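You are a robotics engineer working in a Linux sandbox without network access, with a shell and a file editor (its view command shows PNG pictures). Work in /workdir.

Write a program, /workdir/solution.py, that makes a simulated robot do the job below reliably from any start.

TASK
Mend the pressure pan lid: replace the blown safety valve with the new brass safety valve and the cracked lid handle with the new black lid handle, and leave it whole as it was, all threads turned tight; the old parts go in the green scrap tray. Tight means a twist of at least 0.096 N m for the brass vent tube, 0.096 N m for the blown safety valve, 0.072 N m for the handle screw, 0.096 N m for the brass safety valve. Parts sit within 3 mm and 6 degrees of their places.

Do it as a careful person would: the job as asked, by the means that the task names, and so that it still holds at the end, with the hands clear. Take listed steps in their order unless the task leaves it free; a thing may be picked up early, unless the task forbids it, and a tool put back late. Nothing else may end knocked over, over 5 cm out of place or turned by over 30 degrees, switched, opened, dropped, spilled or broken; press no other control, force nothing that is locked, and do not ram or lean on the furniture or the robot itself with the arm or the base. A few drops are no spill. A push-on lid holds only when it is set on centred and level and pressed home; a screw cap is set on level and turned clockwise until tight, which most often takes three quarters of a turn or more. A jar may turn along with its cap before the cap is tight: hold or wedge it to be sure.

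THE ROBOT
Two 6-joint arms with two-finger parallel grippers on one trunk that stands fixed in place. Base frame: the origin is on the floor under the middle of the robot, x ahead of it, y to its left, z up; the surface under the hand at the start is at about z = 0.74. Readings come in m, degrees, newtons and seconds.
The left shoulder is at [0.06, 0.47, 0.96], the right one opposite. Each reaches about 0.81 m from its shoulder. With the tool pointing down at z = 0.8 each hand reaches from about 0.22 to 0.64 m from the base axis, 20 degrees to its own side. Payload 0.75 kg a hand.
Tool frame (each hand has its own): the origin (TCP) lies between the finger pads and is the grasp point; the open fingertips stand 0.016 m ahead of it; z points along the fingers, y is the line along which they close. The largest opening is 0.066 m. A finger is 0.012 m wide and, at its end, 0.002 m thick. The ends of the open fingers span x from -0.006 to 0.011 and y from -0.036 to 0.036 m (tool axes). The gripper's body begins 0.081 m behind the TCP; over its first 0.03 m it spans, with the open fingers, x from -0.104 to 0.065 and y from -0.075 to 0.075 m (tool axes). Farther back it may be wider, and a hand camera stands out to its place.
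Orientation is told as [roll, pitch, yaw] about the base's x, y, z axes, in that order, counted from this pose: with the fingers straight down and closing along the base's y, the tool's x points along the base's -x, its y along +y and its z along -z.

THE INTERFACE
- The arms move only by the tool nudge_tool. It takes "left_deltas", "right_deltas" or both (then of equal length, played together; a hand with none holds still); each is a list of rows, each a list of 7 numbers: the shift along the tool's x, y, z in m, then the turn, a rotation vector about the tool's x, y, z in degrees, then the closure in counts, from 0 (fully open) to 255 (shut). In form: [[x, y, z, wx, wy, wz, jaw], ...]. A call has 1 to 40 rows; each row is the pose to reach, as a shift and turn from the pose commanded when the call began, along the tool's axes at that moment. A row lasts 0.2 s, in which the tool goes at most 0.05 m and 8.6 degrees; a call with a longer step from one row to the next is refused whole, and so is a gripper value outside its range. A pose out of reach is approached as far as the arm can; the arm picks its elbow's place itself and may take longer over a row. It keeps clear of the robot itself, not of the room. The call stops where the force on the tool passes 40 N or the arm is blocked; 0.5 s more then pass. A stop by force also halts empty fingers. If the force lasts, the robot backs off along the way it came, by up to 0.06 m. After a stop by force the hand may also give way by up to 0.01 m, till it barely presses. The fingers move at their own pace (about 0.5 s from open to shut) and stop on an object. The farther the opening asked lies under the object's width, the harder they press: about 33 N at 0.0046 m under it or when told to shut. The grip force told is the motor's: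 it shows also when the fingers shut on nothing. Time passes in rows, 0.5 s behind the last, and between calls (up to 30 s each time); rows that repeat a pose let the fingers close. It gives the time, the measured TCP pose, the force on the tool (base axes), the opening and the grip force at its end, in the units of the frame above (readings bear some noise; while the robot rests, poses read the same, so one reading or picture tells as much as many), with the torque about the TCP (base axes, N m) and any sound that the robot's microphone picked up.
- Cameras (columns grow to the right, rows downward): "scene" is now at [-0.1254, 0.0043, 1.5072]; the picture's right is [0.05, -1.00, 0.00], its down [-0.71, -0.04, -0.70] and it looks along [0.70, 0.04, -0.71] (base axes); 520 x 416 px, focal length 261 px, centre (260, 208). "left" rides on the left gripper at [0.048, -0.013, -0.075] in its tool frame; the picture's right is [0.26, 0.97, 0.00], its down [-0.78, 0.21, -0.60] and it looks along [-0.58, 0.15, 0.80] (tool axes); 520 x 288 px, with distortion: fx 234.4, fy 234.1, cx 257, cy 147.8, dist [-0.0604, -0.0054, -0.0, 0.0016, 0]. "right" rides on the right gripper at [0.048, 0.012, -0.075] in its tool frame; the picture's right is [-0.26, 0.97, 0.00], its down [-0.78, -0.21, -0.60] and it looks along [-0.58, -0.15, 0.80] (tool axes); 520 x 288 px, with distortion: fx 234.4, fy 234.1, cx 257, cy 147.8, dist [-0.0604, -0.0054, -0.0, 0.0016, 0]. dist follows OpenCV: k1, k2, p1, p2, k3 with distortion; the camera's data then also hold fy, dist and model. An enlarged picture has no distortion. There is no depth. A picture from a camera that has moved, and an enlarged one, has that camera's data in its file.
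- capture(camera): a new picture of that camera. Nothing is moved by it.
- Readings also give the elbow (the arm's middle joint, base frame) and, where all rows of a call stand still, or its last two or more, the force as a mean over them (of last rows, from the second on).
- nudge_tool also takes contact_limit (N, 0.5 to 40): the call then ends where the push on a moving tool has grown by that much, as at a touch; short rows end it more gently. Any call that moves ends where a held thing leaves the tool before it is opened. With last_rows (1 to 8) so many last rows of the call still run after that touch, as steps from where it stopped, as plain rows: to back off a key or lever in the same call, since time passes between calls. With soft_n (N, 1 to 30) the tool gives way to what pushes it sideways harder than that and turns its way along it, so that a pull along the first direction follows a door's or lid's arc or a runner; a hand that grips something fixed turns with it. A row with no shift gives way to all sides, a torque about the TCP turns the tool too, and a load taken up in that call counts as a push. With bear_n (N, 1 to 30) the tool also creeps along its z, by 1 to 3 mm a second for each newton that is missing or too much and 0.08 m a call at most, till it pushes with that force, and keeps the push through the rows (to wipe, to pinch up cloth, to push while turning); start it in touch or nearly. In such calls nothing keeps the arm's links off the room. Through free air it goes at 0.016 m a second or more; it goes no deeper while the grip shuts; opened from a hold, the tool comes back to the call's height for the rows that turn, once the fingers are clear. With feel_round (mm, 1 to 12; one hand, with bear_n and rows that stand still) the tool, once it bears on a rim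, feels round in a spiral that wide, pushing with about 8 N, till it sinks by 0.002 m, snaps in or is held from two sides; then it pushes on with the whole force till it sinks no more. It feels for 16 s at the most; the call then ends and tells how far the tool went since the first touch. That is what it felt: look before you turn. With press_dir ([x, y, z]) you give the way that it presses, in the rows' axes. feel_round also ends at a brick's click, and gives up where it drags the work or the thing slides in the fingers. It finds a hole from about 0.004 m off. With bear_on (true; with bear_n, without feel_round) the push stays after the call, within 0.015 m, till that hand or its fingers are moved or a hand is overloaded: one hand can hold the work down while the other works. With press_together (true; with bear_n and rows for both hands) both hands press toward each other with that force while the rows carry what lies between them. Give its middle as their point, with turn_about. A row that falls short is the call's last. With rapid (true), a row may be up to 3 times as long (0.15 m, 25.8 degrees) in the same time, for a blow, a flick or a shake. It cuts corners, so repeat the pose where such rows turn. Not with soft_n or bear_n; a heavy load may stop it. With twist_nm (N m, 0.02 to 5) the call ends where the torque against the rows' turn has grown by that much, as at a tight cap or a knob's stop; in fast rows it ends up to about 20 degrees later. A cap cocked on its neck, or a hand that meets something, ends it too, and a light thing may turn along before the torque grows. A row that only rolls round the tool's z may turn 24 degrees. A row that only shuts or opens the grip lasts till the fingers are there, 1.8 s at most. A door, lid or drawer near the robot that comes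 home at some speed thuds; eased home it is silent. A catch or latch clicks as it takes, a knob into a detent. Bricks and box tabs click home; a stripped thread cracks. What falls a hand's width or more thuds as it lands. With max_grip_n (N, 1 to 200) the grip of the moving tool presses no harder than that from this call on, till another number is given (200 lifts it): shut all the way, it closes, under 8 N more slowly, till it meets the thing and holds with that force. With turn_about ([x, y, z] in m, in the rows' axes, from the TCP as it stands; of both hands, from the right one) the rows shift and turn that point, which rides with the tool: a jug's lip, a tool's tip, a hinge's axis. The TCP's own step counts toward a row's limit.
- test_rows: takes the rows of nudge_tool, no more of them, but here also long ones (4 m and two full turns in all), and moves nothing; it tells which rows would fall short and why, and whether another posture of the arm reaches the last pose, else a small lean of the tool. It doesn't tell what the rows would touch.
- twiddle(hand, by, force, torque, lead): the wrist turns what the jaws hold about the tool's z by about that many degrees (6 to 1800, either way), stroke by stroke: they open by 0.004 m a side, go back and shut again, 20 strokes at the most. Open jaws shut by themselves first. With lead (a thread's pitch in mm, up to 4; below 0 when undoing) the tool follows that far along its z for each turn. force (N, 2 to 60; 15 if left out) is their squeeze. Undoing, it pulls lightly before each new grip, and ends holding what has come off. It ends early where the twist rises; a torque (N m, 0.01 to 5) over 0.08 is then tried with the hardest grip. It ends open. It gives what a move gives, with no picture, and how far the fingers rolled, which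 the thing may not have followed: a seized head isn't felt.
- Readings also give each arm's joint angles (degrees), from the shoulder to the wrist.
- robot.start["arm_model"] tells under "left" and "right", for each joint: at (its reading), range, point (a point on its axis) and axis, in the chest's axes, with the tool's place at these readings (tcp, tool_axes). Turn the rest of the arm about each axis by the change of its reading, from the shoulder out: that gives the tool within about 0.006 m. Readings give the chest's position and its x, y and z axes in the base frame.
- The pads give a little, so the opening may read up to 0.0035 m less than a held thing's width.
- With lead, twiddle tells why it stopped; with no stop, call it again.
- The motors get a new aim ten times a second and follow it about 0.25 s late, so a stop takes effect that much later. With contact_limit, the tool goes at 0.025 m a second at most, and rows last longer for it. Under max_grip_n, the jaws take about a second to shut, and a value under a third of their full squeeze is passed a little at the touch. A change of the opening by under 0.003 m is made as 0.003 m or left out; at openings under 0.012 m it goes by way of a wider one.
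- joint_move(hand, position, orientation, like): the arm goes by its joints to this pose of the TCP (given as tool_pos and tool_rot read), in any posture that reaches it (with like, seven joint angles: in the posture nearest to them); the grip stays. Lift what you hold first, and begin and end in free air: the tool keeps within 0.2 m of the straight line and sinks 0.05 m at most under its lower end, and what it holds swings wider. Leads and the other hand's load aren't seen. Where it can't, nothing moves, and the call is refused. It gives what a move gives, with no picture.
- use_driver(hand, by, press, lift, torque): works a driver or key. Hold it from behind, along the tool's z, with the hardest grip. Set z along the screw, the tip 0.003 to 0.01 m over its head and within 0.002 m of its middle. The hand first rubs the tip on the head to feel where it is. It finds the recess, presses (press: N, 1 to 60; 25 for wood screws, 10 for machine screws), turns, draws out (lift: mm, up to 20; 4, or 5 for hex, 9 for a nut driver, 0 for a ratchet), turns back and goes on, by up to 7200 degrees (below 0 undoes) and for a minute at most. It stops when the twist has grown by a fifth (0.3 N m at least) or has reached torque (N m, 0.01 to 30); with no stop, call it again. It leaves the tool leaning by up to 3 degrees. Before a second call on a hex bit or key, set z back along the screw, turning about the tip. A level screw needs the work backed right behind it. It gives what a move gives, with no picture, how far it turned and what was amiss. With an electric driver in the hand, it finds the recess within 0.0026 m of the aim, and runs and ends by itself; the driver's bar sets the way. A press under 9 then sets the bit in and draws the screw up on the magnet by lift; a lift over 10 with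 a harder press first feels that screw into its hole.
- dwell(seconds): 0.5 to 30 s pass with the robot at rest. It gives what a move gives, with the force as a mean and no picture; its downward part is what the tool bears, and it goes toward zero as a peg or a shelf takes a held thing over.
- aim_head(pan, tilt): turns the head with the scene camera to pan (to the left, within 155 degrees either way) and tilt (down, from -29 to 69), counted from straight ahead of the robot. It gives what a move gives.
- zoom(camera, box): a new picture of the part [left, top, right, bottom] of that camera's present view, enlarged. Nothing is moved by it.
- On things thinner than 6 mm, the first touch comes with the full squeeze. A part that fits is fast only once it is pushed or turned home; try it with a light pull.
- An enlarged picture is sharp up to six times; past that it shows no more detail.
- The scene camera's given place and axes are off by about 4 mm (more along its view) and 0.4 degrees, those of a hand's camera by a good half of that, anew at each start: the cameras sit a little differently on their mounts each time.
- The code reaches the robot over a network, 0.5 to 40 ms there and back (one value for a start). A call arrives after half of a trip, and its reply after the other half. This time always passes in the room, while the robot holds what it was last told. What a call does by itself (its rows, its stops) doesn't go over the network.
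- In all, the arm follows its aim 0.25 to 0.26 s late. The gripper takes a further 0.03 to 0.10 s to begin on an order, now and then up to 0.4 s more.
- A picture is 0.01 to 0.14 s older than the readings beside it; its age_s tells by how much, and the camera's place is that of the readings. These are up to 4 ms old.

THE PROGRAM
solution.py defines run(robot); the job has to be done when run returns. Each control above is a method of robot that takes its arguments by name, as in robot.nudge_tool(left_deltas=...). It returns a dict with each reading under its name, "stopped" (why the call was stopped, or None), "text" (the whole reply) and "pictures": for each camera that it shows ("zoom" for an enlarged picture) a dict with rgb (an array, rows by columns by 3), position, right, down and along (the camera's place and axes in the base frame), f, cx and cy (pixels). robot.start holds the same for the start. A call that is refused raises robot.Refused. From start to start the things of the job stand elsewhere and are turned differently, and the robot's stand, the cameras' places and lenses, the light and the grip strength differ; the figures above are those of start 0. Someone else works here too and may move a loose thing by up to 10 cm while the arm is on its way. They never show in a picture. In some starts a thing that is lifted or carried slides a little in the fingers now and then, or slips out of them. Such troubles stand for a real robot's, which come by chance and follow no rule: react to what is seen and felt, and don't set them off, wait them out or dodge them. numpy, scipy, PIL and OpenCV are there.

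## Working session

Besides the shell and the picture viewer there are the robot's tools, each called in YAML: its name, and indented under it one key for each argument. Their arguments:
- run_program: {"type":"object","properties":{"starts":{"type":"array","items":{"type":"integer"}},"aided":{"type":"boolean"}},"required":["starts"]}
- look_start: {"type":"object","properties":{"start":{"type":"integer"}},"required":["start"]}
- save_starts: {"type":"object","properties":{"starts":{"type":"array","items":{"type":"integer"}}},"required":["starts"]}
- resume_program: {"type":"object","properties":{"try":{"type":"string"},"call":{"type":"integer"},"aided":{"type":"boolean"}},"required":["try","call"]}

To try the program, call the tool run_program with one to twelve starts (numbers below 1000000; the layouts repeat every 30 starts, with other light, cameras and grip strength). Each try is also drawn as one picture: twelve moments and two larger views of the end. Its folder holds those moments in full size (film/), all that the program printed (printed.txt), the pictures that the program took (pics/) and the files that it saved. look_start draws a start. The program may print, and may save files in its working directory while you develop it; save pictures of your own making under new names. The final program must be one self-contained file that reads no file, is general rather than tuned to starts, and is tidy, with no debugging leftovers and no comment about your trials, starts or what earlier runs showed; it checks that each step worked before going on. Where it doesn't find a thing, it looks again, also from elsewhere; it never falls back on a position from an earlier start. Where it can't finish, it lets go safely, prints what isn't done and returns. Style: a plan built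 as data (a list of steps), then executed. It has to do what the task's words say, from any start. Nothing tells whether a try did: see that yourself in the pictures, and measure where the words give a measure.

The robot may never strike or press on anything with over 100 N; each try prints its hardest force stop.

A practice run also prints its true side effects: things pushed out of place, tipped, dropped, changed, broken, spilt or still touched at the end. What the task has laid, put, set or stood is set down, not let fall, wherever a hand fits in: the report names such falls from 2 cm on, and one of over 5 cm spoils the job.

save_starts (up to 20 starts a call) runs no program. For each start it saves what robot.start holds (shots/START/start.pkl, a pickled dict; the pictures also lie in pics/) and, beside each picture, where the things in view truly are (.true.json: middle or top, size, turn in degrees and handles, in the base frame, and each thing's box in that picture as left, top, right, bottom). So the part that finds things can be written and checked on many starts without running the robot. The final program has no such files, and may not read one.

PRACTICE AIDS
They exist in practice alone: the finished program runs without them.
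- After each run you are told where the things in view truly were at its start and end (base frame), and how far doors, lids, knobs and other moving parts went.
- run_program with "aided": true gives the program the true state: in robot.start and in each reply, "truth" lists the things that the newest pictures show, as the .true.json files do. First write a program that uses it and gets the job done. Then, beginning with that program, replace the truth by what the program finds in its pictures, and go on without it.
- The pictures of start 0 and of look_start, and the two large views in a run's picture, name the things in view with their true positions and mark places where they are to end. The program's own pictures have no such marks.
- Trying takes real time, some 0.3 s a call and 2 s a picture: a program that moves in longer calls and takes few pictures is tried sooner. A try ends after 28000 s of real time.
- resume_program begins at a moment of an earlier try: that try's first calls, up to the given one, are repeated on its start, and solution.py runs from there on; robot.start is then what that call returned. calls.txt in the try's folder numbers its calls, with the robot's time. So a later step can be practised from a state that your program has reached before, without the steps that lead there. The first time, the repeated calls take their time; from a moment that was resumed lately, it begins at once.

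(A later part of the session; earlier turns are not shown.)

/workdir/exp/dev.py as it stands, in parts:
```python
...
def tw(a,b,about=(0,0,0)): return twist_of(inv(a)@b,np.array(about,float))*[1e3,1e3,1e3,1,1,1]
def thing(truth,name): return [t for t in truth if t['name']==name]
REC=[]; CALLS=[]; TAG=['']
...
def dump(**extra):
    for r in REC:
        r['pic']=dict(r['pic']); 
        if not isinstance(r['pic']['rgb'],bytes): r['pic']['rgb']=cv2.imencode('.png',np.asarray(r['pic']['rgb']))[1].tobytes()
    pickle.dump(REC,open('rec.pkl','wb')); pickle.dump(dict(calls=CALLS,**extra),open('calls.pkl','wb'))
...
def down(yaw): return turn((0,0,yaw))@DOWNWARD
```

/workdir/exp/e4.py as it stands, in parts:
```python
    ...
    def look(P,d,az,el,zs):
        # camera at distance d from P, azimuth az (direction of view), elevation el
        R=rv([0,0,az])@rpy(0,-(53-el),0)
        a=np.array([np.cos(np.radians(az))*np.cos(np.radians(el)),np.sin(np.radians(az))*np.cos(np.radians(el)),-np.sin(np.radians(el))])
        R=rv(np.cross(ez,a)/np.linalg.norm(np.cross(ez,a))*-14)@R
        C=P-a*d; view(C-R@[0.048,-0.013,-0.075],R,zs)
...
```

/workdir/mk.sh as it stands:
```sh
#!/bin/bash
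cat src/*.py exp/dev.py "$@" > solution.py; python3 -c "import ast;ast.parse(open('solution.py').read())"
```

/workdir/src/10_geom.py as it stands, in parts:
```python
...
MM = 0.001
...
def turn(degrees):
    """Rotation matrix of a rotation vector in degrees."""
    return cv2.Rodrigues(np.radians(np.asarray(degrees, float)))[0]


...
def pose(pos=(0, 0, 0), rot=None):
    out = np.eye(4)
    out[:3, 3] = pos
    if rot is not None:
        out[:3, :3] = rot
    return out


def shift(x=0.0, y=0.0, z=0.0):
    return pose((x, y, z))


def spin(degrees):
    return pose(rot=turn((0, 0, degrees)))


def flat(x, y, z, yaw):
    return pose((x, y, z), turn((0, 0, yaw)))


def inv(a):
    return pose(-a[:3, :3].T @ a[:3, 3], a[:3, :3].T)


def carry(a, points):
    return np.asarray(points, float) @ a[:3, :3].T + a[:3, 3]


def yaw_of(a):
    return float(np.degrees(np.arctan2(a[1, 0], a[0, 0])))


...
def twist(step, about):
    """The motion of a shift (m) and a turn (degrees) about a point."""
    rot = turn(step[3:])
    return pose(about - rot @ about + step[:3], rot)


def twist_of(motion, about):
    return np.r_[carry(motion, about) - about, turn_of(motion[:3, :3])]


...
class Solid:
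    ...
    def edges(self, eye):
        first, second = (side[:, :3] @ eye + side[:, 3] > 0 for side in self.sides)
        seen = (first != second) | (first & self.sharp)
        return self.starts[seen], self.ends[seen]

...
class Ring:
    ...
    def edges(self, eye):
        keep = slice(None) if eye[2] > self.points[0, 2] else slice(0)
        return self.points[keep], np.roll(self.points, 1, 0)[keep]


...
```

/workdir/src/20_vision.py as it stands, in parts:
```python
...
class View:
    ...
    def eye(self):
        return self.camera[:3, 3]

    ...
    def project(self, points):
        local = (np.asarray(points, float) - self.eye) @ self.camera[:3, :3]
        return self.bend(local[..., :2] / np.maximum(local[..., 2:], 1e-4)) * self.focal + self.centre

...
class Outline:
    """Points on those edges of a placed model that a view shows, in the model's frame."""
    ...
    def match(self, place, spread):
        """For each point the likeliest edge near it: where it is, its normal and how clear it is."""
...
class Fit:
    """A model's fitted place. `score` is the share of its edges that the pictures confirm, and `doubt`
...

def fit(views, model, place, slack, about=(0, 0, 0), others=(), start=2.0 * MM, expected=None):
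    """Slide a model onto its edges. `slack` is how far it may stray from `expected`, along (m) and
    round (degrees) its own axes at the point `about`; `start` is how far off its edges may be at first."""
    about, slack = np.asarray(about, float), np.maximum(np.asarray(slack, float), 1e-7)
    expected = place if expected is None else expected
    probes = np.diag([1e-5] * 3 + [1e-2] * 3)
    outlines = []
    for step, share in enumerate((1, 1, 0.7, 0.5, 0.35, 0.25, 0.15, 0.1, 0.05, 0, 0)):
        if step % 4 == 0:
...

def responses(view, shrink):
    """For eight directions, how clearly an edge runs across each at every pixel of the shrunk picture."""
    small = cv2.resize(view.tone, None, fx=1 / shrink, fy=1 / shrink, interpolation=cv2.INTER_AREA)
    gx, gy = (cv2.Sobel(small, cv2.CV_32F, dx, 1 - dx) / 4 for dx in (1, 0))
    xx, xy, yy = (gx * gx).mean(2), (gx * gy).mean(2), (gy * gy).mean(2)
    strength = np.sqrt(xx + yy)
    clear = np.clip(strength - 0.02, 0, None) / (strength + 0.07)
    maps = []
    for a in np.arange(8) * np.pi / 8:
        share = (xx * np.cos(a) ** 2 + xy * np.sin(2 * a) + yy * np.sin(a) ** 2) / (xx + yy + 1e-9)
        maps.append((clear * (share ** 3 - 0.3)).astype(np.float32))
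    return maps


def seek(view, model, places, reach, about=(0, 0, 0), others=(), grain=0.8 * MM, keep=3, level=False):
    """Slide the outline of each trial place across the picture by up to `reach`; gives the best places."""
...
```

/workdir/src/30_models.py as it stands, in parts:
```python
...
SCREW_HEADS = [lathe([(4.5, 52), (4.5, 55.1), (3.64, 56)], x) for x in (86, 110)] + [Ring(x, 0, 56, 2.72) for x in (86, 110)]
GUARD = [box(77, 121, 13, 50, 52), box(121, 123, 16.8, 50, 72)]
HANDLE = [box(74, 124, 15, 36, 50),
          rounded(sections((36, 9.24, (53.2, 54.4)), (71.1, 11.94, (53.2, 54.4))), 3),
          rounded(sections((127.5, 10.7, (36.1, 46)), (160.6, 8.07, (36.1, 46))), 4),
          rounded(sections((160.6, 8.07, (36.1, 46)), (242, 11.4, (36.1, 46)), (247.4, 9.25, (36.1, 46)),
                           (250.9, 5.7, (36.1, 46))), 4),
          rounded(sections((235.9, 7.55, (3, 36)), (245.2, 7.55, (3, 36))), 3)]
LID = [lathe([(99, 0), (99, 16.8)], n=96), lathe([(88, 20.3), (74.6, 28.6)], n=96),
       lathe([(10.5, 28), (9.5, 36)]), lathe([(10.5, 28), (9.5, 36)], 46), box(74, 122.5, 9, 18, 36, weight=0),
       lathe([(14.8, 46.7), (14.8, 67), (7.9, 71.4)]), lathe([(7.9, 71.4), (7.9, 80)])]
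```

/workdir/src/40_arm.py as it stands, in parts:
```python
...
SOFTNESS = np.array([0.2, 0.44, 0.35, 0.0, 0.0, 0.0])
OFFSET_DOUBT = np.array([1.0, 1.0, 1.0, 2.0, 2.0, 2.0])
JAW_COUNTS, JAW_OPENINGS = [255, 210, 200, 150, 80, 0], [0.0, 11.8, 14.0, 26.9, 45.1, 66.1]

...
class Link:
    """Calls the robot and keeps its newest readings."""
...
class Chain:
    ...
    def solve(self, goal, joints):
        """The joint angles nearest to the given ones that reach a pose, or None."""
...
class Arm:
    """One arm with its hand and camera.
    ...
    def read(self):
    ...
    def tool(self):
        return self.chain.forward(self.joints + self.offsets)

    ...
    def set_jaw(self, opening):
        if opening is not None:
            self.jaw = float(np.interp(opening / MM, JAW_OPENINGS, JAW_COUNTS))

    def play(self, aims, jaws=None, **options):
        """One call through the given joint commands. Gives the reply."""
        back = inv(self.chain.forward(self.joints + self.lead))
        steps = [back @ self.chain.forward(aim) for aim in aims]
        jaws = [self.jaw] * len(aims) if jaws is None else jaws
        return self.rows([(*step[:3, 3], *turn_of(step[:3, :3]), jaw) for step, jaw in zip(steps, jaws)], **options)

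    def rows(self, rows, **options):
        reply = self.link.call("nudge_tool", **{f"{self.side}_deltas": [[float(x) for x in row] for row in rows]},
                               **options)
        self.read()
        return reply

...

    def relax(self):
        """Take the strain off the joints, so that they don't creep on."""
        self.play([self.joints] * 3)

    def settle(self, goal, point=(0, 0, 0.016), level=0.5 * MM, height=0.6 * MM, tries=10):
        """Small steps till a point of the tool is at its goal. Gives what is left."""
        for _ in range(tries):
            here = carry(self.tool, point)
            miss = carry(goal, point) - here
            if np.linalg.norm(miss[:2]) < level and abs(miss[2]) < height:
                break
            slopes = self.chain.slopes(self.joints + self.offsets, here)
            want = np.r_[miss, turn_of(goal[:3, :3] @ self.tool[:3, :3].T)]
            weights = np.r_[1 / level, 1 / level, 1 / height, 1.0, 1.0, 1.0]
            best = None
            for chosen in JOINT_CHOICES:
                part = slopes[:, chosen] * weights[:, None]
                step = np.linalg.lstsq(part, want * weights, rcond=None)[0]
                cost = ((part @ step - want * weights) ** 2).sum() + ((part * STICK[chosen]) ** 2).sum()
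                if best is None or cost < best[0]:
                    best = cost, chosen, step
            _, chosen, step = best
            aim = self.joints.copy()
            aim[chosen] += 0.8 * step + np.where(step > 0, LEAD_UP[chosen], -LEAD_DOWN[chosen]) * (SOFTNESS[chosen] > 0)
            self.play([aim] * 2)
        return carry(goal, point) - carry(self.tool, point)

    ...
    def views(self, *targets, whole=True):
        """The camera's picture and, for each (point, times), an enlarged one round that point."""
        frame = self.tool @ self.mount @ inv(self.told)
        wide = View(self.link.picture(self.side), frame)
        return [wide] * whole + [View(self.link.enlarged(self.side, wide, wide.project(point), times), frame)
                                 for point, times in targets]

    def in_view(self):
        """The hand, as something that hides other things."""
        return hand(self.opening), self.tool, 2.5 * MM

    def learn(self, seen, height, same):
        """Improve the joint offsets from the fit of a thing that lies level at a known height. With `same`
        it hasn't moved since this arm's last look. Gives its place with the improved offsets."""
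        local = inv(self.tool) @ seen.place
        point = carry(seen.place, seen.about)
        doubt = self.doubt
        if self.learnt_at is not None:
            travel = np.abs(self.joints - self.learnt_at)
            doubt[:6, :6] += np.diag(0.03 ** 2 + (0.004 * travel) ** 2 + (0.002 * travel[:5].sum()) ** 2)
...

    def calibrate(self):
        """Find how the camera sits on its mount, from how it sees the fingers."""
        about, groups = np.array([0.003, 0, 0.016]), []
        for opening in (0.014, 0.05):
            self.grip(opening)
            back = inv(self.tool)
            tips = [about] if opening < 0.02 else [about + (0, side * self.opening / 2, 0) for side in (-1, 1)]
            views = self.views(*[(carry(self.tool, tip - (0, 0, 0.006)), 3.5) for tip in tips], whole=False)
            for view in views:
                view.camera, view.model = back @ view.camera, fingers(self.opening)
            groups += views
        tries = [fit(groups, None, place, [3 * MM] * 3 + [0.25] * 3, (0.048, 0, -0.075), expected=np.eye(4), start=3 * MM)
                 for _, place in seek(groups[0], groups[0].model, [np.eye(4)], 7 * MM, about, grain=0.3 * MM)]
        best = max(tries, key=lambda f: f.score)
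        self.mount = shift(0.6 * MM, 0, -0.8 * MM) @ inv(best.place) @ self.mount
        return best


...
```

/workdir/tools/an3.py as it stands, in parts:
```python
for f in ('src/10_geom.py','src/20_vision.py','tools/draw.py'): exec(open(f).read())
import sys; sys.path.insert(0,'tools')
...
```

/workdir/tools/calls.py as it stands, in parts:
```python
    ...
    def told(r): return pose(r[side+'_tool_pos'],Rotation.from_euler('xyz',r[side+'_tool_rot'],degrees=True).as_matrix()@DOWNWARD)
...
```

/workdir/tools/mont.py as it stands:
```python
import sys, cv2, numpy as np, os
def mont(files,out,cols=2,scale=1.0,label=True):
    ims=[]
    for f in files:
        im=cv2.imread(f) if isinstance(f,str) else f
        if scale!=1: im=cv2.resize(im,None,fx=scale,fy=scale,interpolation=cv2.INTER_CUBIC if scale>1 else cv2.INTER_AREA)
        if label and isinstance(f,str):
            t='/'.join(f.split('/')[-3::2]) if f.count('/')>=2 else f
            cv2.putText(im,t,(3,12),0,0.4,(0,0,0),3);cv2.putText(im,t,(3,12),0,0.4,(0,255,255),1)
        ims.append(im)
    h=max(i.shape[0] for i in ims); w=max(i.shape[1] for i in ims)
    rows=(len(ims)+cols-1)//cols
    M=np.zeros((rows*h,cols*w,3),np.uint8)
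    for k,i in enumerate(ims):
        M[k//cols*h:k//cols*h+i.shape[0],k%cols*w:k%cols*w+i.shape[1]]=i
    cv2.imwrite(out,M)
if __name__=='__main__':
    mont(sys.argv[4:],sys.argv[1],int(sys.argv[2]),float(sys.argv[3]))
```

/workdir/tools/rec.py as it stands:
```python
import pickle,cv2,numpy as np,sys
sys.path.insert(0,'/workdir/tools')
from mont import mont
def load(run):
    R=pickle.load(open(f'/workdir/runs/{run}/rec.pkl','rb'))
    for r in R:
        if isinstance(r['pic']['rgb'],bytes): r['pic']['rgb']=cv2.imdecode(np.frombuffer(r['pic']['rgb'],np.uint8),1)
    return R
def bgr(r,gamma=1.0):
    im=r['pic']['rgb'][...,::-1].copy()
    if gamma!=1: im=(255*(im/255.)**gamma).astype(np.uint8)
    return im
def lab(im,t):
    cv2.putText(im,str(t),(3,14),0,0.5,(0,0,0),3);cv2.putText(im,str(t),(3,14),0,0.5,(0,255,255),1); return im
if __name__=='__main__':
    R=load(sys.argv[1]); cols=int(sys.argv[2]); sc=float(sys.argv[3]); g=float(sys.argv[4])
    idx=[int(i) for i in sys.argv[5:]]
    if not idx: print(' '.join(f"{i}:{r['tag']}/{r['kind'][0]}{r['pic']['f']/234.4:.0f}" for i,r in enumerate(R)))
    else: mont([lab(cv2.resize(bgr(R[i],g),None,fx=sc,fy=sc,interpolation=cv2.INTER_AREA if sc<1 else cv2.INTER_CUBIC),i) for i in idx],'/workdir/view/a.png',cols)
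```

```bash
cd /workdir; python3 - <<'E'
s=open('src/20_vision.py').read()
a=s.index('def fit('); b=s.index('def responses')
s=s[:a]+'''def doubts(shift_by, turn_by):
    """The covariance of a place that is unsure along (m) and round (degrees) its three axes."""
    return np.diag(np.r_[np.broadcast_to(shift_by, 3), np.broadcast_to(turn_by, 3)] ** 2 + 1e-14)


def fit(views, model, place, doubt, about=(0, 0, 0), others=(), start=2.0 * MM, expected=None):
    """Slide a model onto its edges. `doubt` is how far it may stray from `expected`, along and round its
    own axes at the point `about`; `start` is how far off its edges may be at first."""
    about, slack = np.asarray(about, float), np.linalg.cholesky(doubt)
    expected = place if expected is None else expected
    probes = np.diag([1e-5] * 3 + [1e-2] * 3)
    outlines = []
    for step, share in enumerate((1, 1, 0.7, 0.5, 0.35, 0.25, 0.15, 0.1, 0.05, 0, 0)):
        if step % 4 == 0:
            outlines = [o for o in (Outline(v, model or v.model, place, others) for v in views) if len(o.points) > 3]
        if not outlines:
            return Fit(place, about=about, doubt=doubt)
        slopes, misses, weights, spreads, worths = [], [], [], [], []
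        for outline in outlines:
            scale = outline.view.scale(carry(place, about))
            spread = max(share * start * scale, 1.0, 0.2 * MM * scale)
            goal, across, clear = outline.match(place, spread)
            pixels = outline.view.project(carry(place, outline.points))
            nudged = [outline.view.project(carry(place @ twist(p, about), outline.points)) for p in probes]
            slopes.append(np.stack([((n - pixels) * across).sum(1) for n in nudged], 1) / probes.diagonal())
            misses.append(((goal - pixels) * across).sum(1))
            weights.append(clear * outline.weights)
            spreads.append(np.full(len(clear), spread))
            worths.append(np.full(len(clear), min(0.15, 50 / len(clear))))
        slope, miss, weight, spread, worth = (np.concatenate(x) for x in (slopes, misses, weights, spreads, worths))
        strayed = np.linalg.solve(slack, twist_of(inv(expected) @ place, about))
        move, scaled = np.zeros(6), slope @ slack
        for _ in range(4):
            trust = worth * weight / (spread ** 2 * 0.5 + (miss - slope @ move) ** 2)
            left = np.linalg.inv(scaled.T @ (scaled * trust[:, None]) + np.eye(6))
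            move = slack @ left @ (scaled.T @ (trust * miss) - strayed)
        place = place @ twist(move, about)
    full = np.concatenate([o.weights for o in outlines])
    score = (np.minimum(weight * 2, full) * (np.abs(miss - slope @ move) < 1.2 * spread)).sum() / full.sum()
    return Fit(place, float(score), len(miss), about, slack @ left @ slack.T)


'''+s[b:]
open('src/20_vision.py','w').write(s)
s=open('src/40_arm.py').read()
a=s.index('    def learn('); b=s.index('    def calibrate')
s=s[:a]+'''    def sight(self, views, model, place, about, stray=None, others=(), starts=None):
        """Fit a thing that lies level, and improve the joint offsets by it. `stray` is how far (m, degrees)
        it may lie from `place`; without it, it hasn't moved since this arm's last look."""
        doubt = self.doubt.copy()
        if self.learnt_at is not None:
            travel = np.abs(self.joints - self.learnt_at)
            doubt[:6, :6] += np.diag(0.02 ** 2 + (0.004 * travel) ** 2 + (0.002 * travel[:5].sum()) ** 2)
        if stray is not None:
            doubt[6:], doubt[:, 6:] = 0.0, 0.0
            doubt[6:, 6:] = np.diag([stray[0], stray[0], 0.4 * MM, stray[1]]) ** 2
        point = carry(place, about)
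        slopes = np.zeros((6, 10))
        slopes[:, :6] = -self.chain.slopes(self.joints + self.offsets, point)
        slopes[:3, 6:9], slopes[5, 9] = np.eye(3), 1.0
        slopes = np.kron(np.eye(2), place[:3, :3].T) @ slopes
        spread = slopes @ doubt @ slopes.T + doubts(0.2 * MM, 0.1)
        others = [self.in_view(), *others]
        seen = max((fit(views, model, start, spread, about, others, expected=place) for start in starts or [place]),
                   key=lambda f: f.score)
        if seen.score < SURE:
            return seen
        gain = doubt @ slopes.T @ np.linalg.inv(spread)
        change = gain @ twist_of(inv(place) @ seen.place, np.asarray(about, float))
        self.doubt = doubt - gain @ (spread - seen.doubt) @ gain.T
        before = self.tool
        self.offsets, self.learnt_at = self.offsets + change[:6], self.joints
        for view in views:
            view.camera = self.tool @ inv(before) @ view.camera
        found = self.tool @ inv(before) @ seen.place
        level = spin(yaw_of(found)) @ spin(-yaw_of(place)) @ pose(rot=place[:3, :3])
        seen.place = pose(carry(found, about) - carry(level, about)) @ level
        return seen

'''+s[b:]
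s=s.replace("fit(groups, None, place, [3 * MM] * 3 + [0.25] * 3,","fit(groups, None, place, doubts(3 * MM, 0.25),")
s=s.replace("JAW_COUNTS,","SURE = 0.5\nJAW_COUNTS,",1)
a=s.index('    def relax('); b=s.index('    def settle(')
s=s[:a]+'''    def bear(self, newtons=0.0):
        """Take the strain off the joints, so that they don't creep on, and leave a push straight down."""
        levers = np.degrees(self.chain.slopes(self.joints, self.told[:3, 3])[2])
        self.play([self.joints - newtons * SOFTNESS * levers] * 3)

'''+s[b:]
open('src/40_arm.py','w').write(s)
E
cat > exp/common.py <<'E'
LOG=open('log.txt','w'); T0=_time.time()
def P(*a): print(*a,file=LOG); LOG.flush()
def show(a,tag=''):
    L=a.link.now; h=a.side
    P(tag,'#%d'%len(CALLS),'t',L['t'],'real',round(_time.time()-T0),'F',a.force.round(1),'T',L[h+'_torque'],'op',L[h+'_opening'],L[h+'_grip_force'],'q',a.joints.round(1),L.get('stopped') or '')
def look_lid(a,L,M,about,stray=None,zoom=3,reach=0):
    V=a.views((carry(L,about),zoom))
    c=None if reach==0 else [p for s,p in seek(V[1],M,[L],reach,about,[a.in_view()])]
    f=a.sight(V,M,L,about,stray,starts=c)
    P('look',round(f.score,2),f.count,'new',tw(L,f.place,about)[[0,1,2,5]],'offs',a.offsets)
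    for r,v in zip(REC[-2:],V): r['L']=f.place; r['frame']=a.tool@a.mount@inv(a.told); r['tool']=a.tool
    return f.place
def truths(*names):
    T=REC[-1]['truth']
    return [(t['centre'],t['yaw'],t['tilt']) for t in T if any(n in t['name'] for n in names)]
def strokes2(a,n,first,last,wide=0.013,**k):
    a.set_jaw(wide); op=a.jaw; rows=[]
    def go(f,t,j):
        m=int(np.ceil(abs(t-f)/23.9))
        for i in range(1,m+1): rows.append([0,0,0,0,0,float(f+(t-f)*i/m),j])
    go(0,first,op)
    for i in range(n):
        rows.append(rows[-1][:6]+[255]); go(first,last,255); rows.append(rows[-1][:6]+[op])
        go(last,first if i<n-1 else 0,op)
    return a.rows(rows,**k)
def begin(robot):
    link=Link(robot); a=Arm(link,'left'); b=Arm(link,'right')
    T=robot.start['truth']
    w=np.array(thing(T,'small whistle weight')[0]['centre']); yaw=thing(T,'pressure pan lid')[0]['yaw']
    L=flat(w[0],w[1],0.74,yaw)
    b.move(pose((0.3,-0.4,1.05),down(0)))
    f=a.calibrate(); P('mount',f.score,tw(np.eye(4),a.mount))
    return link,a,b,L
TIP=np.array([0,0,0.016])
def state(a,b,**k): return dict(arms=[{n:getattr(x,n) for n in('offsets','doubt','learnt_at','mount','jaw')} for x in(a,b)],start={n:v for n,v in a.link.robot.start.items() if n in('arm_model','chest position','chest axes')},**k)
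def resume(robot,S):
    robot.start.update(S['start']); link=Link(robot); A=[Arm(link,'left'),Arm(link,'right')]
    for x,d in zip(A,S['arms']): x.__dict__.update(d)
    return link,A[0],A[1]
E
cat > exp/e12.py <<'E'
def run(robot):
  S={}
  try:
    link,a,b,L=begin(robot); M=LID+HANDLE+GUARD+SCREW_HEADS; about=np.array([0.098,0,0.052])
    for k,(x,lean,half) in enumerate(((110,13,21),(86,0,19))):
        def at(h): return L@shift(x*MM,0,52*MM+7.65*MM*np.sin(np.radians(lean)))@pose(rot=turn((0,-lean,0))@down(0))@shift(-0.3*MM,0,-0.016-h*MM)
        if k==0:
            a.move(at(80),opening=0.03); show(a)
            L=look_lid(a,L,M,about,(0.01,3),reach=0.02)
        a.move(at(26),opening=0.014); L=look_lid(a,L,M,about,None if k==0 else (0.003,2))
        a.move(at(7)); P('settle',a.settle(at(6),height=2*MM,level=0.7*MM)*1e3); L=look_lid(a,L,M,about)
        a.move(at(2),pace=0.003); P(tw(at(0),a.tool,TIP)); a.move(at(-1),pace=0.003); P(tw(at(0),a.tool,TIP)); a.bear(3); show(a)
        for i in range(14):
            r=strokes2(a,6,half,-half); 
            V=a.views((carry(L,(x*MM,0,0.056)),4),whole=False); P(len(CALLS),link.now['t'],tw(at(0),a.tool,TIP)[:3],a.force.round(1),truths('handle screw'),'real',round(_time.time()-T0),r['stopped'] or '')
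        S[k]=state(a,b,L=L,call=len(CALLS))
        a.move(at(26)); M=LID+HANDLE+GUARD
    L=look_lid(a,L,M,about,(0.003,2)); S[2]=state(a,b,L=L,call=len(CALLS))
  finally: dump(S=S)
E
./mk.sh exp/common.py exp/e12.py
```

```text
(no output)
```

run_program:
  starts: [5,13]
  aided: true

```text
start 5: the program ran to its end; ended at 368 s after 125 calls; force stops 0; side effects: none; picture: runs/015_start5/film.png
truly, at the start (base frame, m): pressure pan lid middle [0.421, 0.212, 0.76], turned -87.0 degrees; black lid handle middle [0.46, 0.572, 0.773], turned -2.0 degrees; steel hand guard middle [0.425, 0.124, 0.801], turned -87.0 degrees; brass vent tube middle [0.42, 0.224, 0.787], turned -87.0 degrees; small whistle weight middle [0.42, 0.224, 0.802], turned -87.0 degrees; brass safety valve middle [0.311, 0.43, 0.753], turned -100.0 degrees; handle screw middle [0.424, 0.138, 0.785], turned -87.0 degrees; handle screw middle [0.425, 0.114, 0.785], turned -87.0 degrees; blown safety valve middle [0.422, 0.178, 0.779], turned -87.0 degrees; cracked lid handle middle [0.427, 0.08, 0.769], turned -87.0 degrees; scrap tray top [0.437, -0.151, 0.744], turned -87.0 degrees; green scrap tray middle [0.437, -0.151, 0.755], turned -87.0 degrees; cross screwdriver middle [0.456, 0.445, 0.759], turned -2.0 degrees; repair tray middle [0.458, 0.507, 0.76], turned -92.0 degrees
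truly, at the end (base frame, m): pressure pan lid middle [0.419, 0.211, 0.76], turned -85.0 degrees; black lid handle middle [0.46, 0.572, 0.773], turned -2.0 degrees; steel hand guard middle [0.426, 0.123, 0.801], turned -85.0 degrees; small whistle weight middle [0.418, 0.223, 0.802], turned -85.0 degrees; brass safety valve middle [0.311, 0.43, 0.753], turned -100.0 degrees; handle screw middle [0.425, 0.137, 0.785], turned -85.0 degrees; handle screw middle [0.427, 0.113, 0.79], turned -77.0 degrees; cracked lid handle middle [0.429, 0.079, 0.769], turned -85.0 degrees; scrap tray top [0.437, -0.151, 0.744], turned -87.0 degrees; green scrap tray middle [0.437, -0.151, 0.755], turned -87.0 degrees; cross screwdriver middle [0.456, 0.445, 0.759], turned -2.0 degrees; pan lid leaflet middle [0.782, 0.138, 0.873], turned -95.0 degrees; repair tray middle [0.458, 0.507, 0.76], turned -92.0 degrees

start 13: the program ran to its end; ended at 345 s after 125 calls; force stops 0; side effects: none; picture: runs/015_start13/film.png
truly, at the start (base frame, m): pressure pan lid middle [0.411, 0.093, 0.76], turned -115.0 degrees; black lid handle middle [0.458, 0.483, 0.773], turned -3.0 degrees; steel hand guard middle [0.374, 0.013, 0.801], turned -115.0 degrees; small whistle weight middle [0.416, 0.103, 0.802], turned -115.0 degrees; brass safety valve middle [0.301, 0.504, 0.762], turned -115.0 degrees; handle screw middle [0.38, 0.026, 0.785], turned -115.0 degrees; blown safety valve middle [0.397, 0.062, 0.779], turned -115.0 degrees; cracked lid handle middle [0.355, -0.027, 0.769], turned -115.0 degrees; scrap tray top [0.449, -0.248, 0.744], turned -89.0 degrees; cross screwdriver middle [0.451, 0.356, 0.759], turned -3.0 degrees; repair tray middle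 [0.454, 0.418, 0.76], turned -93.0 degrees; green scrap tray middle [0.449, -0.248, 0.755], turned -89.0 degrees; pan lid leaflet middle [0.772, 0.102, 0.873], turned -84.0 degrees
truly, at the end (base frame, m): pressure pan lid middle [0.411, 0.091, 0.76], turned -113.0 degrees; black lid handle middle [0.458, 0.483, 0.773], turned -3.0 degrees; steel hand guard middle [0.376, 0.01, 0.801], turned -114.0 degrees; small whistle weight middle [0.415, 0.102, 0.802], turned -113.0 degrees; brass safety valve middle [0.301, 0.504, 0.762], turned -115.0 degrees; handle screw middle [0.382, 0.023, 0.785], turned 39.0 degrees; handle screw middle [0.372, 0.001, 0.79], turned -149.0 degrees; cracked lid handle middle [0.358, -0.03, 0.769], turned -114.0 degrees; scrap tray top [0.449, -0.248, 0.744], turned -89.0 degrees; green scrap tray middle [0.449, -0.248, 0.755], turned -89.0 degrees; cross screwdriver middle [0.451, 0.356, 0.759], turned -3.0 degrees; pan lid leaflet middle [0.772, 0.102, 0.873], turned -84.0 degrees; repair tray middle [0.454, 0.418, 0.76], turned -93.0 degrees
```

```bash
cd /workdir; for s in 5 13; do cut -c1-170 runs/015_start$s/log.txt; done
```

```text
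mount 0.784795014916353 [-1.04 -0.22 -2.51  0.   -0.02  0.01]
 #9 t 9.5 real 9 F [-4.9  4.7  0.7] T [0.2, 0.1, -0.03] op 0.0299 0.1 q [ 38.6  26.7  87.   11.2  58.7 -53.5] 
look 0.8 1161 new [ 3.84 -3.35  0.17 -1.26] offs [-0.57 -0.16 -0.04  2.41  0.62  1.08]
look 0.86 910 new [ 0.23  0.64  0.06 -0.34] offs [-0.66  0.04 -0.29  2.52  0.73  0.62]
settle [ 0.26 -0.12 -0.03]
look 0.83 772 new [ 0.13  0.21  0.05 -0.09] offs [-0.68  0.11 -0.42  2.58  0.78  0.49]
[ 1.32 -0.56 -1.11 -0.02  0.4   0.08]
[ 0.16  0.21 -0.67  0.27 -0.21 -0.03]
 #25 t 19.2 real 24 F [ 0.7 -0.4  0.7] T [-0.04, -0.11, 0.04] op 0.0141 0.0 q [ 41.3  36.3  86.6  10.6  48.2 -56.5] 
28 31.5 [-1.65  1.96 -1.07] [-0.9  1.3  0.7] [([0.425, 0.137, 0.785], -87.0, 0), ([0.426, 0.114, 0.785], 35.0, 0)] real 58 
31 44.2 [-1.59  1.19 -0.89] [-3.3  1.4  0.8] [([0.424, 0.138, 0.785], -87.0, 0), ([0.426, 0.114, 0.786], -142.0, 0)] real 87 
34 56.4 [-1.84  1.62 -0.94] [-3.6  3.4  1.1] [([0.425, 0.137, 0.785], -87.0, 0), ([0.427, 0.113, 0.786], 29.0, 0)] real 111 
37 68.9 [-0.75  2.7  -1.07] [ 1.6 -1.6  1. ] [([0.426, 0.137, 0.785], -86.0, 0), ([0.428, 0.113, 0.786], -144.0, 0)] real 133 
40 80.7 [-0.62  2.01 -1.2 ] [-4.   4.   0.6] [([0.425, 0.137, 0.785], -86.0, 0), ([0.427, 0.113, 0.787], 15.0, 0)] real 151 
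43 93.2 [-1.55  2.31 -1.33] [ 0.6 -0.9  1.2] [([0.426, 0.137, 0.785], -86.0, 0), ([0.427, 0.113, 0.787], -167.0, 0)] real 167 
46 105.6 [-1.68  2.54 -1.08] [ 0.9 -0.7  0.8] [([0.425, 0.136, 0.785], -86.0, 0), ([0.427, 0.113, 0.787], -7.0, 0)] real 186 
49 118.3 [-3.19  1.55 -0.85] [ 0.6 -0.4  0.6] [([0.424, 0.137, 0.785], -86.0, 0), ([0.426, 0.113, 0.788], 173.0, 0)] real 215 
52 130.3 [-1.57  1.1  -0.97] [ 1.3 -0.1  0.3] [([0.424, 0.137, 0.785], -86.0, 0), ([0.425, 0.114, 0.788], -26.0, 0)] real 242 
55 142.4 [-2.1   1.79 -1.1 ] [-2.2  1.8  0.3] [([0.424, 0.138, 0.785], -86.0, 0), ([0.426, 0.114, 0.789], 151.0, 0)] real 262 
58 154.8 [-1.32  1.41 -1.05] [-0.1  0.1  2.2] [([0.424, 0.138, 0.785], -86.0, 0), ([0.426, 0.114, 0.789], -60.0, 0)] real 288 
61 167.0 [-1.59  1.85 -1.2 ] [ 0.1 -0.1  1.5] [([0.425, 0.138, 0.785], -85.0, 0), ([0.427, 0.114, 0.789], 127.0, 0)] real 312 
64 179.5 [-1.42  2.78 -1.15] [0.4 0.5 0. ] [([0.425, 0.137, 0.785], -85.0, 0), ([0.427, 0.113, 0.79], -64.0, 0)] real 333 
67 190.8 [-1.76  2.14 -0.87] [ 1.5 -1.2  0.9] [([0.425, 0.137, 0.785], -85.0, 0), ([0.427, 0.113, 0.79], -77.0, 0)] real 355 
look 0.75 546 new [0.64 0.05 0.01 1.85] offs [-0.66  0.03 -0.33  2.58  0.56  0.75]
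settle [ 0.08  0.6  -0.9 ]
look 0.75 438 new [0.36 0.16 0.09 0.07] offs [-0.68  0.07 -0.35  2.57  0.52  0.83]
[ 1.48 -0.3  -0.82  0.23  0.59 -0.01]
[ 1.33 -0.14  0.37  0.13  0.39 -0.02]
 #80 t 198.9 real 365 F [ 3.2 -2.9 -3.8] T [0.14, 0.12, -0.02] op 0.013 0.0 q [ 43.6  38.4  81.   -2.6  59.6 -45. ] 
83 210.1 [-5.    3.4  -7.35] [ 4.9 -5.1 -2.8] [([0.425, 0.137, 0.785], -85.0, 0), ([0.427, 0.113, 0.79], -77.0, 0)] real 373 
86 221.8 [-5.14  3.62 -9.05] [ 2.5 -3.3 -3.3] [([0.425, 0.137, 0.785], -85.0, 0), ([0.427, 0.113, 0.79], -77.0, 0)] real 381 
89 234.1 [ -6.8    4.62 -10.97] [ 2.6 -1.8 -1.4] [([0.425, 0.137, 0.785], -85.0, 0), ([0.427, 0.113, 0.79], -77.0, 0)] real 388 
92 246.8 [ -6.05   4.37 -11.55] [-0.5  0.9 -1.5] [([0.425, 0.137, 0.785], -85.0, 0), ([0.427, 0.113, 0.79], -77.0, 0)] real 396 
95 257.9 [ -5.82   3.71 -12.07] [-3.3  2.  -1. ] [([0.425, 0.137, 0.785], -85.0, 0), ([0.427, 0.113, 0.79], -77.0, 0)] real 403 
98 270.6 [ -6.73   4.54 -13.68] [ 0.2 -0.4 -0.3] [([0.425, 0.137, 0.785], -85.0, 0), ([0.427, 0.113, 0.79], -77.0, 0)] real 411 
101 282.1 [ -6.03   3.96 -13.16] [ 1.3 -0.8 -1.1] [([0.425, 0.137, 0.785], -85.0, 0), ([0.427, 0.113, 0.79], -77.0, 0)] real 419 
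104 294.6 [ -6.62   4.34 -13.68] [-0.1 -0.2 -1. ] [([0.425, 0.137, 0.785], -85.0, 0), ([0.427, 0.113, 0.79], -77.0, 0)] real 427 
107 306.8 [ -6.3    4.67 -14.36] [-2.1  1.7  0.4] [([0.425, 0.137, 0.785], -85.0, 0), ([0.427, 0.113, 0.79], -77.0, 0)] real 434 
110 318.9 [ -6.5    4.33 -14.67] [-0.7 -0.6  0.3] [([0.425, 0.137, 0.785], -85.0, 0), ([0.427, 0.113, 0.79], -77.0, 0)] real 441 
113 331.6 [ -6.06   4.25 -14.16] [-1.1  1.2 -0.9] [([0.425, 0.137, 0.785], -85.0, 0), ([0.427, 0.113, 0.79], -77.0, 0)] real 448 
116 343.5 [ -6.17   4.05 -13.87] [-1.4  1.7  0.7] [([0.425, 0.137, 0.785], -85.0, 0), ([0.427, 0.113, 0.79], -77.0, 0)] real 456 
119 356.2 [ -6.38   4.27 -14.56] [-1.7  0.8 -0.1] [([0.425, 0.137, 0.785], -85.0, 0), ([0.427, 0.113, 0.79], -77.0, 0)] real 463 
122 367.7 [ -6.18   4.28 -14.56] [-1.4  1.   0. ] [([0.425, 0.137, 0.785], -85.0, 0), ([0.427, 0.113, 0.79], -77.0, 0)] real 471 
look 0.76 549 new [0.44 0.37 0.   0.24] offs [-0.67  0.02 -0.26  2.56  0.4   0.99]
mount 0.8875113528634141 [-0.59  2.95 -2.12 -0.01 -0.01 -0.03]
 #9 t 9.4 real 9 F [-8.5  9.4 -0.4] T [-0.14, -0.24, 0.07] op 0.0307 0.0 q [ 50.2  40.   63.8  12.1  71.7 -67.9] 
look 0.84 1085 new [-1.99 -3.45 -0.03 -1.38] offs [-0.16  0.    0.1  -0.13  1.49  1.04]
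look 0.86 959 new [ 0.03  0.74 -0.01  0.71] offs [-0.11  0.01  0.08 -0.24  1.36  1.77]
settle [ 0.11  0.58 -1.93]
look 0.84 742 new [0.11 0.32 0.03 0.05] offs [-0.09  0.06  0.02 -0.27  1.37  1.86]
[ 0.95  0.62 -3.24 -0.14  0.09 -0.11]
[-1.18  1.53 -0.97 -0.62 -0.14  0.37]
 #22 t 16.4 real 21 F [-4.7  5.6  3. ] T [-0.17, -0.18, 0.06] op 0.0139 0.0 q [ 52.2  46.4  67.   13.6  59.5 -71.7] 
25 27.0 [-3.6   0.54  0.6 ] [-0.1  1.9  1.7] [([0.38, 0.024, 0.785], -115.0, 0), ([0.37, 0.002, 0.785], 38.0, 0)] real 58 
28 38.0 [-3.41  0.41  0.75] [0.  0.5 3.2] [([0.38, 0.024, 0.785], -114.0, 0), ([0.37, 0.002, 0.786], -165.0, 0)] real 94 
31 49.6 [-4.41  0.86  1.  ] [ 1.5 -2.4  3.9] [([0.379, 0.024, 0.785], -114.0, 0), ([0.369, 0.002, 0.786], 8.0, 0)] real 131 
34 60.5 [-4.6   0.48  0.93] [ 2.1 -2.4  3.1] [([0.379, 0.023, 0.785], -114.0, 0), ([0.369, 0.001, 0.786], 167.0, 0)] real 165 
37 71.2 [-4.22  0.92  1.06] [-1.5 -0.1  3.1] [([0.378, 0.023, 0.785], -113.0, 0), ([0.369, 0.001, 0.787], -34.0, 0)] real 201 
40 82.1 [-4.4  -0.39  0.99] [-1.9  2.9  2.4] [([0.378, 0.023, 0.785], -113.0, 0), ([0.368, 0.001, 0.787], 110.0, 0)] real 233 
43 93.2 [-4.97  0.59  1.13] [-1.2  1.   2.6] [([0.378, 0.023, 0.785], -113.0, 0), ([0.369, 0.001, 0.787], -81.0, 0)] real 268 
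46 104.4 [-3.98  0.66  0.7 ] [-0.3  1.5  1.8] [([0.378, 0.024, 0.785], -112.0, 0), ([0.369, 0.002, 0.788], 84.0, 0)] real 300 
49 114.7 [-3.94  0.45  0.97] [ 1.8 -2.7  5. ] [([0.379, 0.024, 0.785], -113.0, 0), ([0.37, 0.002, 0.788], -152.0, 0)] real 331 
52 126.3 [-4.24 -0.13  0.95] [-2.   0.3  2.4] [([0.38, 0.024, 0.785], -113.0, 0), ([0.371, 0.002, 0.788], 12.0, 0)] real 368 
55 137.2 [-4.13  0.13  1.02] [-2.3  2.4  3.6] [([0.381, 0.023, 0.785], -113.0, 0), ([0.372, 0.001, 0.789], 152.0, 0)] real 405 
58 148.3 [-3.7   0.74  1.13] [-2.8  2.6  3.1] [([0.381, 0.024, 0.785], -114.0, 0), ([0.371, 0.002, 0.789], -58.0, 0)] real 440 
61 159.2 [-3.3   0.71  0.95] [-2.8  3.2  2. ] [([0.38, 0.024, 0.785], -113.0, 0), ([0.37, 0.002, 0.789], 98.0, 0)] real 472 
64 169.3 [-3.93  0.54  1.09] [-0.8  1.6  2.3] [([0.379, 0.024, 0.785], -114.0, 0), ([0.37, 0.002, 0.79], -150.0, 0)] real 509 
look 0.84 604 new [0.57 0.16 0.07 1.25] offs [-0.15  0.04  0.07 -0.23  1.23  1.99]
settle [0.22 0.63 0.4 ]
look 0.86 474 new [0.1  0.09 0.02 0.04] offs [-0.16  0.04  0.08 -0.21  1.2   2.05]
[ 0.97  0.04 -3.37  0.15  0.2  -0.28]
[ 0.92 -0.17  0.65  0.06 -0.   -0.18]
 #80 t 180.4 real 522 F [ 2.  -2.6 -1.9] T [0.06, 0.08, 0.0] op 0.0129 0.1 q [ 54.4  48.6  62.    0.3  68.1 -62. ] 
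83 191.6 [-1.86  1.93 -2.58] [ 1.   0.4 -1.8] [([0.382, 0.023, 0.785], 3.0, 0), ([0.372, 0.0, 0.79], -149.0, 0)] real 540 
86 203.3 [-1.99  2.54 -6.07] [-0.2 -0.4  0.2] [([0.382, 0.023, 0.785], 39.0, 0), ([0.372, 0.001, 0.79], -149.0, 0)] real 551 
89 215.1 [-2.66  3.19 -6.15] [ 4.4 -4.2 -0.6] [([0.382, 0.023, 0.785], 39.0, 0), ([0.372, 0.001, 0.79], -149.0, 0)] real 559 
92 226.6 [-2.29  2.69 -6.36] [ 0.5 -0.3 -0.4] [([0.382, 0.023, 0.785], 39.0, 0), ([0.372, 0.001, 0.79], -149.0, 0)] real 566 
95 237.9 [-1.72  2.67 -6.56] [ 2.6 -4.   0.3] [([0.382, 0.023, 0.785], 39.0, 0), ([0.372, 0.001, 0.79], -149.0, 0)] real 574 
98 250.3 [-2.18  3.21 -7.25] [-4.2  5.  -0.8] [([0.382, 0.023, 0.785], 39.0, 0), ([0.372, 0.001, 0.79], -149.0, 0)] real 582 
101 261.4 [-1.54  2.02 -6.07] [-5.4  6.8 -1.5] [([0.382, 0.023, 0.785], 39.0, 0), ([0.372, 0.001, 0.79], -149.0, 0)] real 588 
104 273.1 [-2.32  3.64 -7.44] [ 1.5 -2.7  0.8] [([0.382, 0.023, 0.785], 39.0, 0), ([0.372, 0.001, 0.79], -149.0, 0)] real 596 
107 285.7 [-2.49  3.62 -7.33] [ 3.1 -4.4 -0.6] [([0.382, 0.023, 0.785], 39.0, 0), ([0.372, 0.001, 0.79], -149.0, 0)] real 604 
110 296.4 [-2.52  3.02 -7.25] [ 1.8 -2.6 -0.1] [([0.382, 0.023, 0.785], 39.0, 0), ([0.372, 0.001, 0.79], -149.0, 0)] real 612 
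113 308.9 [-2.02  3.86 -8.04] [-2.6  2.3 -0.5] [([0.382, 0.023, 0.785], 39.0, 0), ([0.372, 0.001, 0.79], -149.0, 0)] real 619 
116 321.5 [-2.37  3.89 -7.93] [ 1.9 -3.5 -0.2] [([0.382, 0.023, 0.785], 39.0, 0), ([0.372, 0.001, 0.79], -149.0, 0)] real 627 
119 332.0 [-2.23  3.37 -7.84] [-4.8  8.3 -0.5] [([0.382, 0.023, 0.785], 39.0, 0), ([0.372, 0.001, 0.79], -149.0, 0)] real 633 
122 343.9 [-2.29  3.99 -8.14] [-1.   2.6  1. ] [([0.382, 0.023, 0.785], 39.0, 0), ([0.372, 0.001, 0.79], -149.0, 0)] real 640 
look 0.87 605 new [0.64 2.23 0.04 0.35] offs [-0.1  -0.08  0.31 -0.24  1.08  2.04]
```

```bash
cd /workdir; python3 tools/calls.py 015_start5 76 80 | cut -c1-230; python3 tools/rec.py 015_start5 4 0.7 0.8 12 20 28 34 36 38 40 42; python3 tools/rec.py 015_start5 1 1 1 | cut -c1-400
```

```text
78 2  0.12  0.05  0.07 |  0.99  0.54  0.46 |  0.76  0.24  0.52 | -0.25 -0.42  0.17 | -1.12 -0.43 -0.69 | -0.17  0.07 -0.24 [-0.4  1.5 -5.7] [0.8, -0.5, 2.2] [0.08, 0.16, 0.01] 0.013 
79 1 -0.02 -0.03  0.07 |  0.03  0.01  0.47 |  0.43  0.23  0.72 |  0.37  0.07  0.47 | -1.08 -0.46 -1.31 | -0.25 -0.05 -0.44 [ 0.1 -0.1 -1.2] [-0.3, 0.8, 12.9] [0.31, 0.1, 0.06] 0.0128 
80 3 -0.04 -0.00  0.04 | -2.19 -0.53 -1.19 | -0.80  0.04 -0.12 |  0.00  0.25  0.22 | -0.05 -0.72 -0.63 |  0.00 -0.42 -0.03 [ 2.1 -3.1  4.4] [1.8, -2.2, -3.4] [0.14, 0.12, -0.02] 0.013 
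0:/l1 1:/z3 2:/l1 3:/z3 4:/z3 5:/l1 6:/z3 7:/l1 8:/z3 9:/l1 10:/z3 11:/l1 12:/z4 13:/l1 14:/z4 15:/l1 16:/z4 17:/l1 18:/z4 19:/l1 20:/z4 21:/l1 22:/z4 23:/l1 24:/z4 25:/l1 26:/z4 27:/l1 28:/z4 29:/l1 30:/z4 31:/l1 32:/z4 33:/l1 34:/z4 35:/l1 36:/z4 37:/l1 38:/z4 39:/l1 40:/z3 41:/l1 42:/z3 43:/l1 44:/z4 45:/l1 46:/z4 47:/l1 48:/z4 49:/l1 50:/z4 51:/l1 52:/z4 53:/l1 54:/z4 55:/l1 56:/z4 57:/l1 58:/
```

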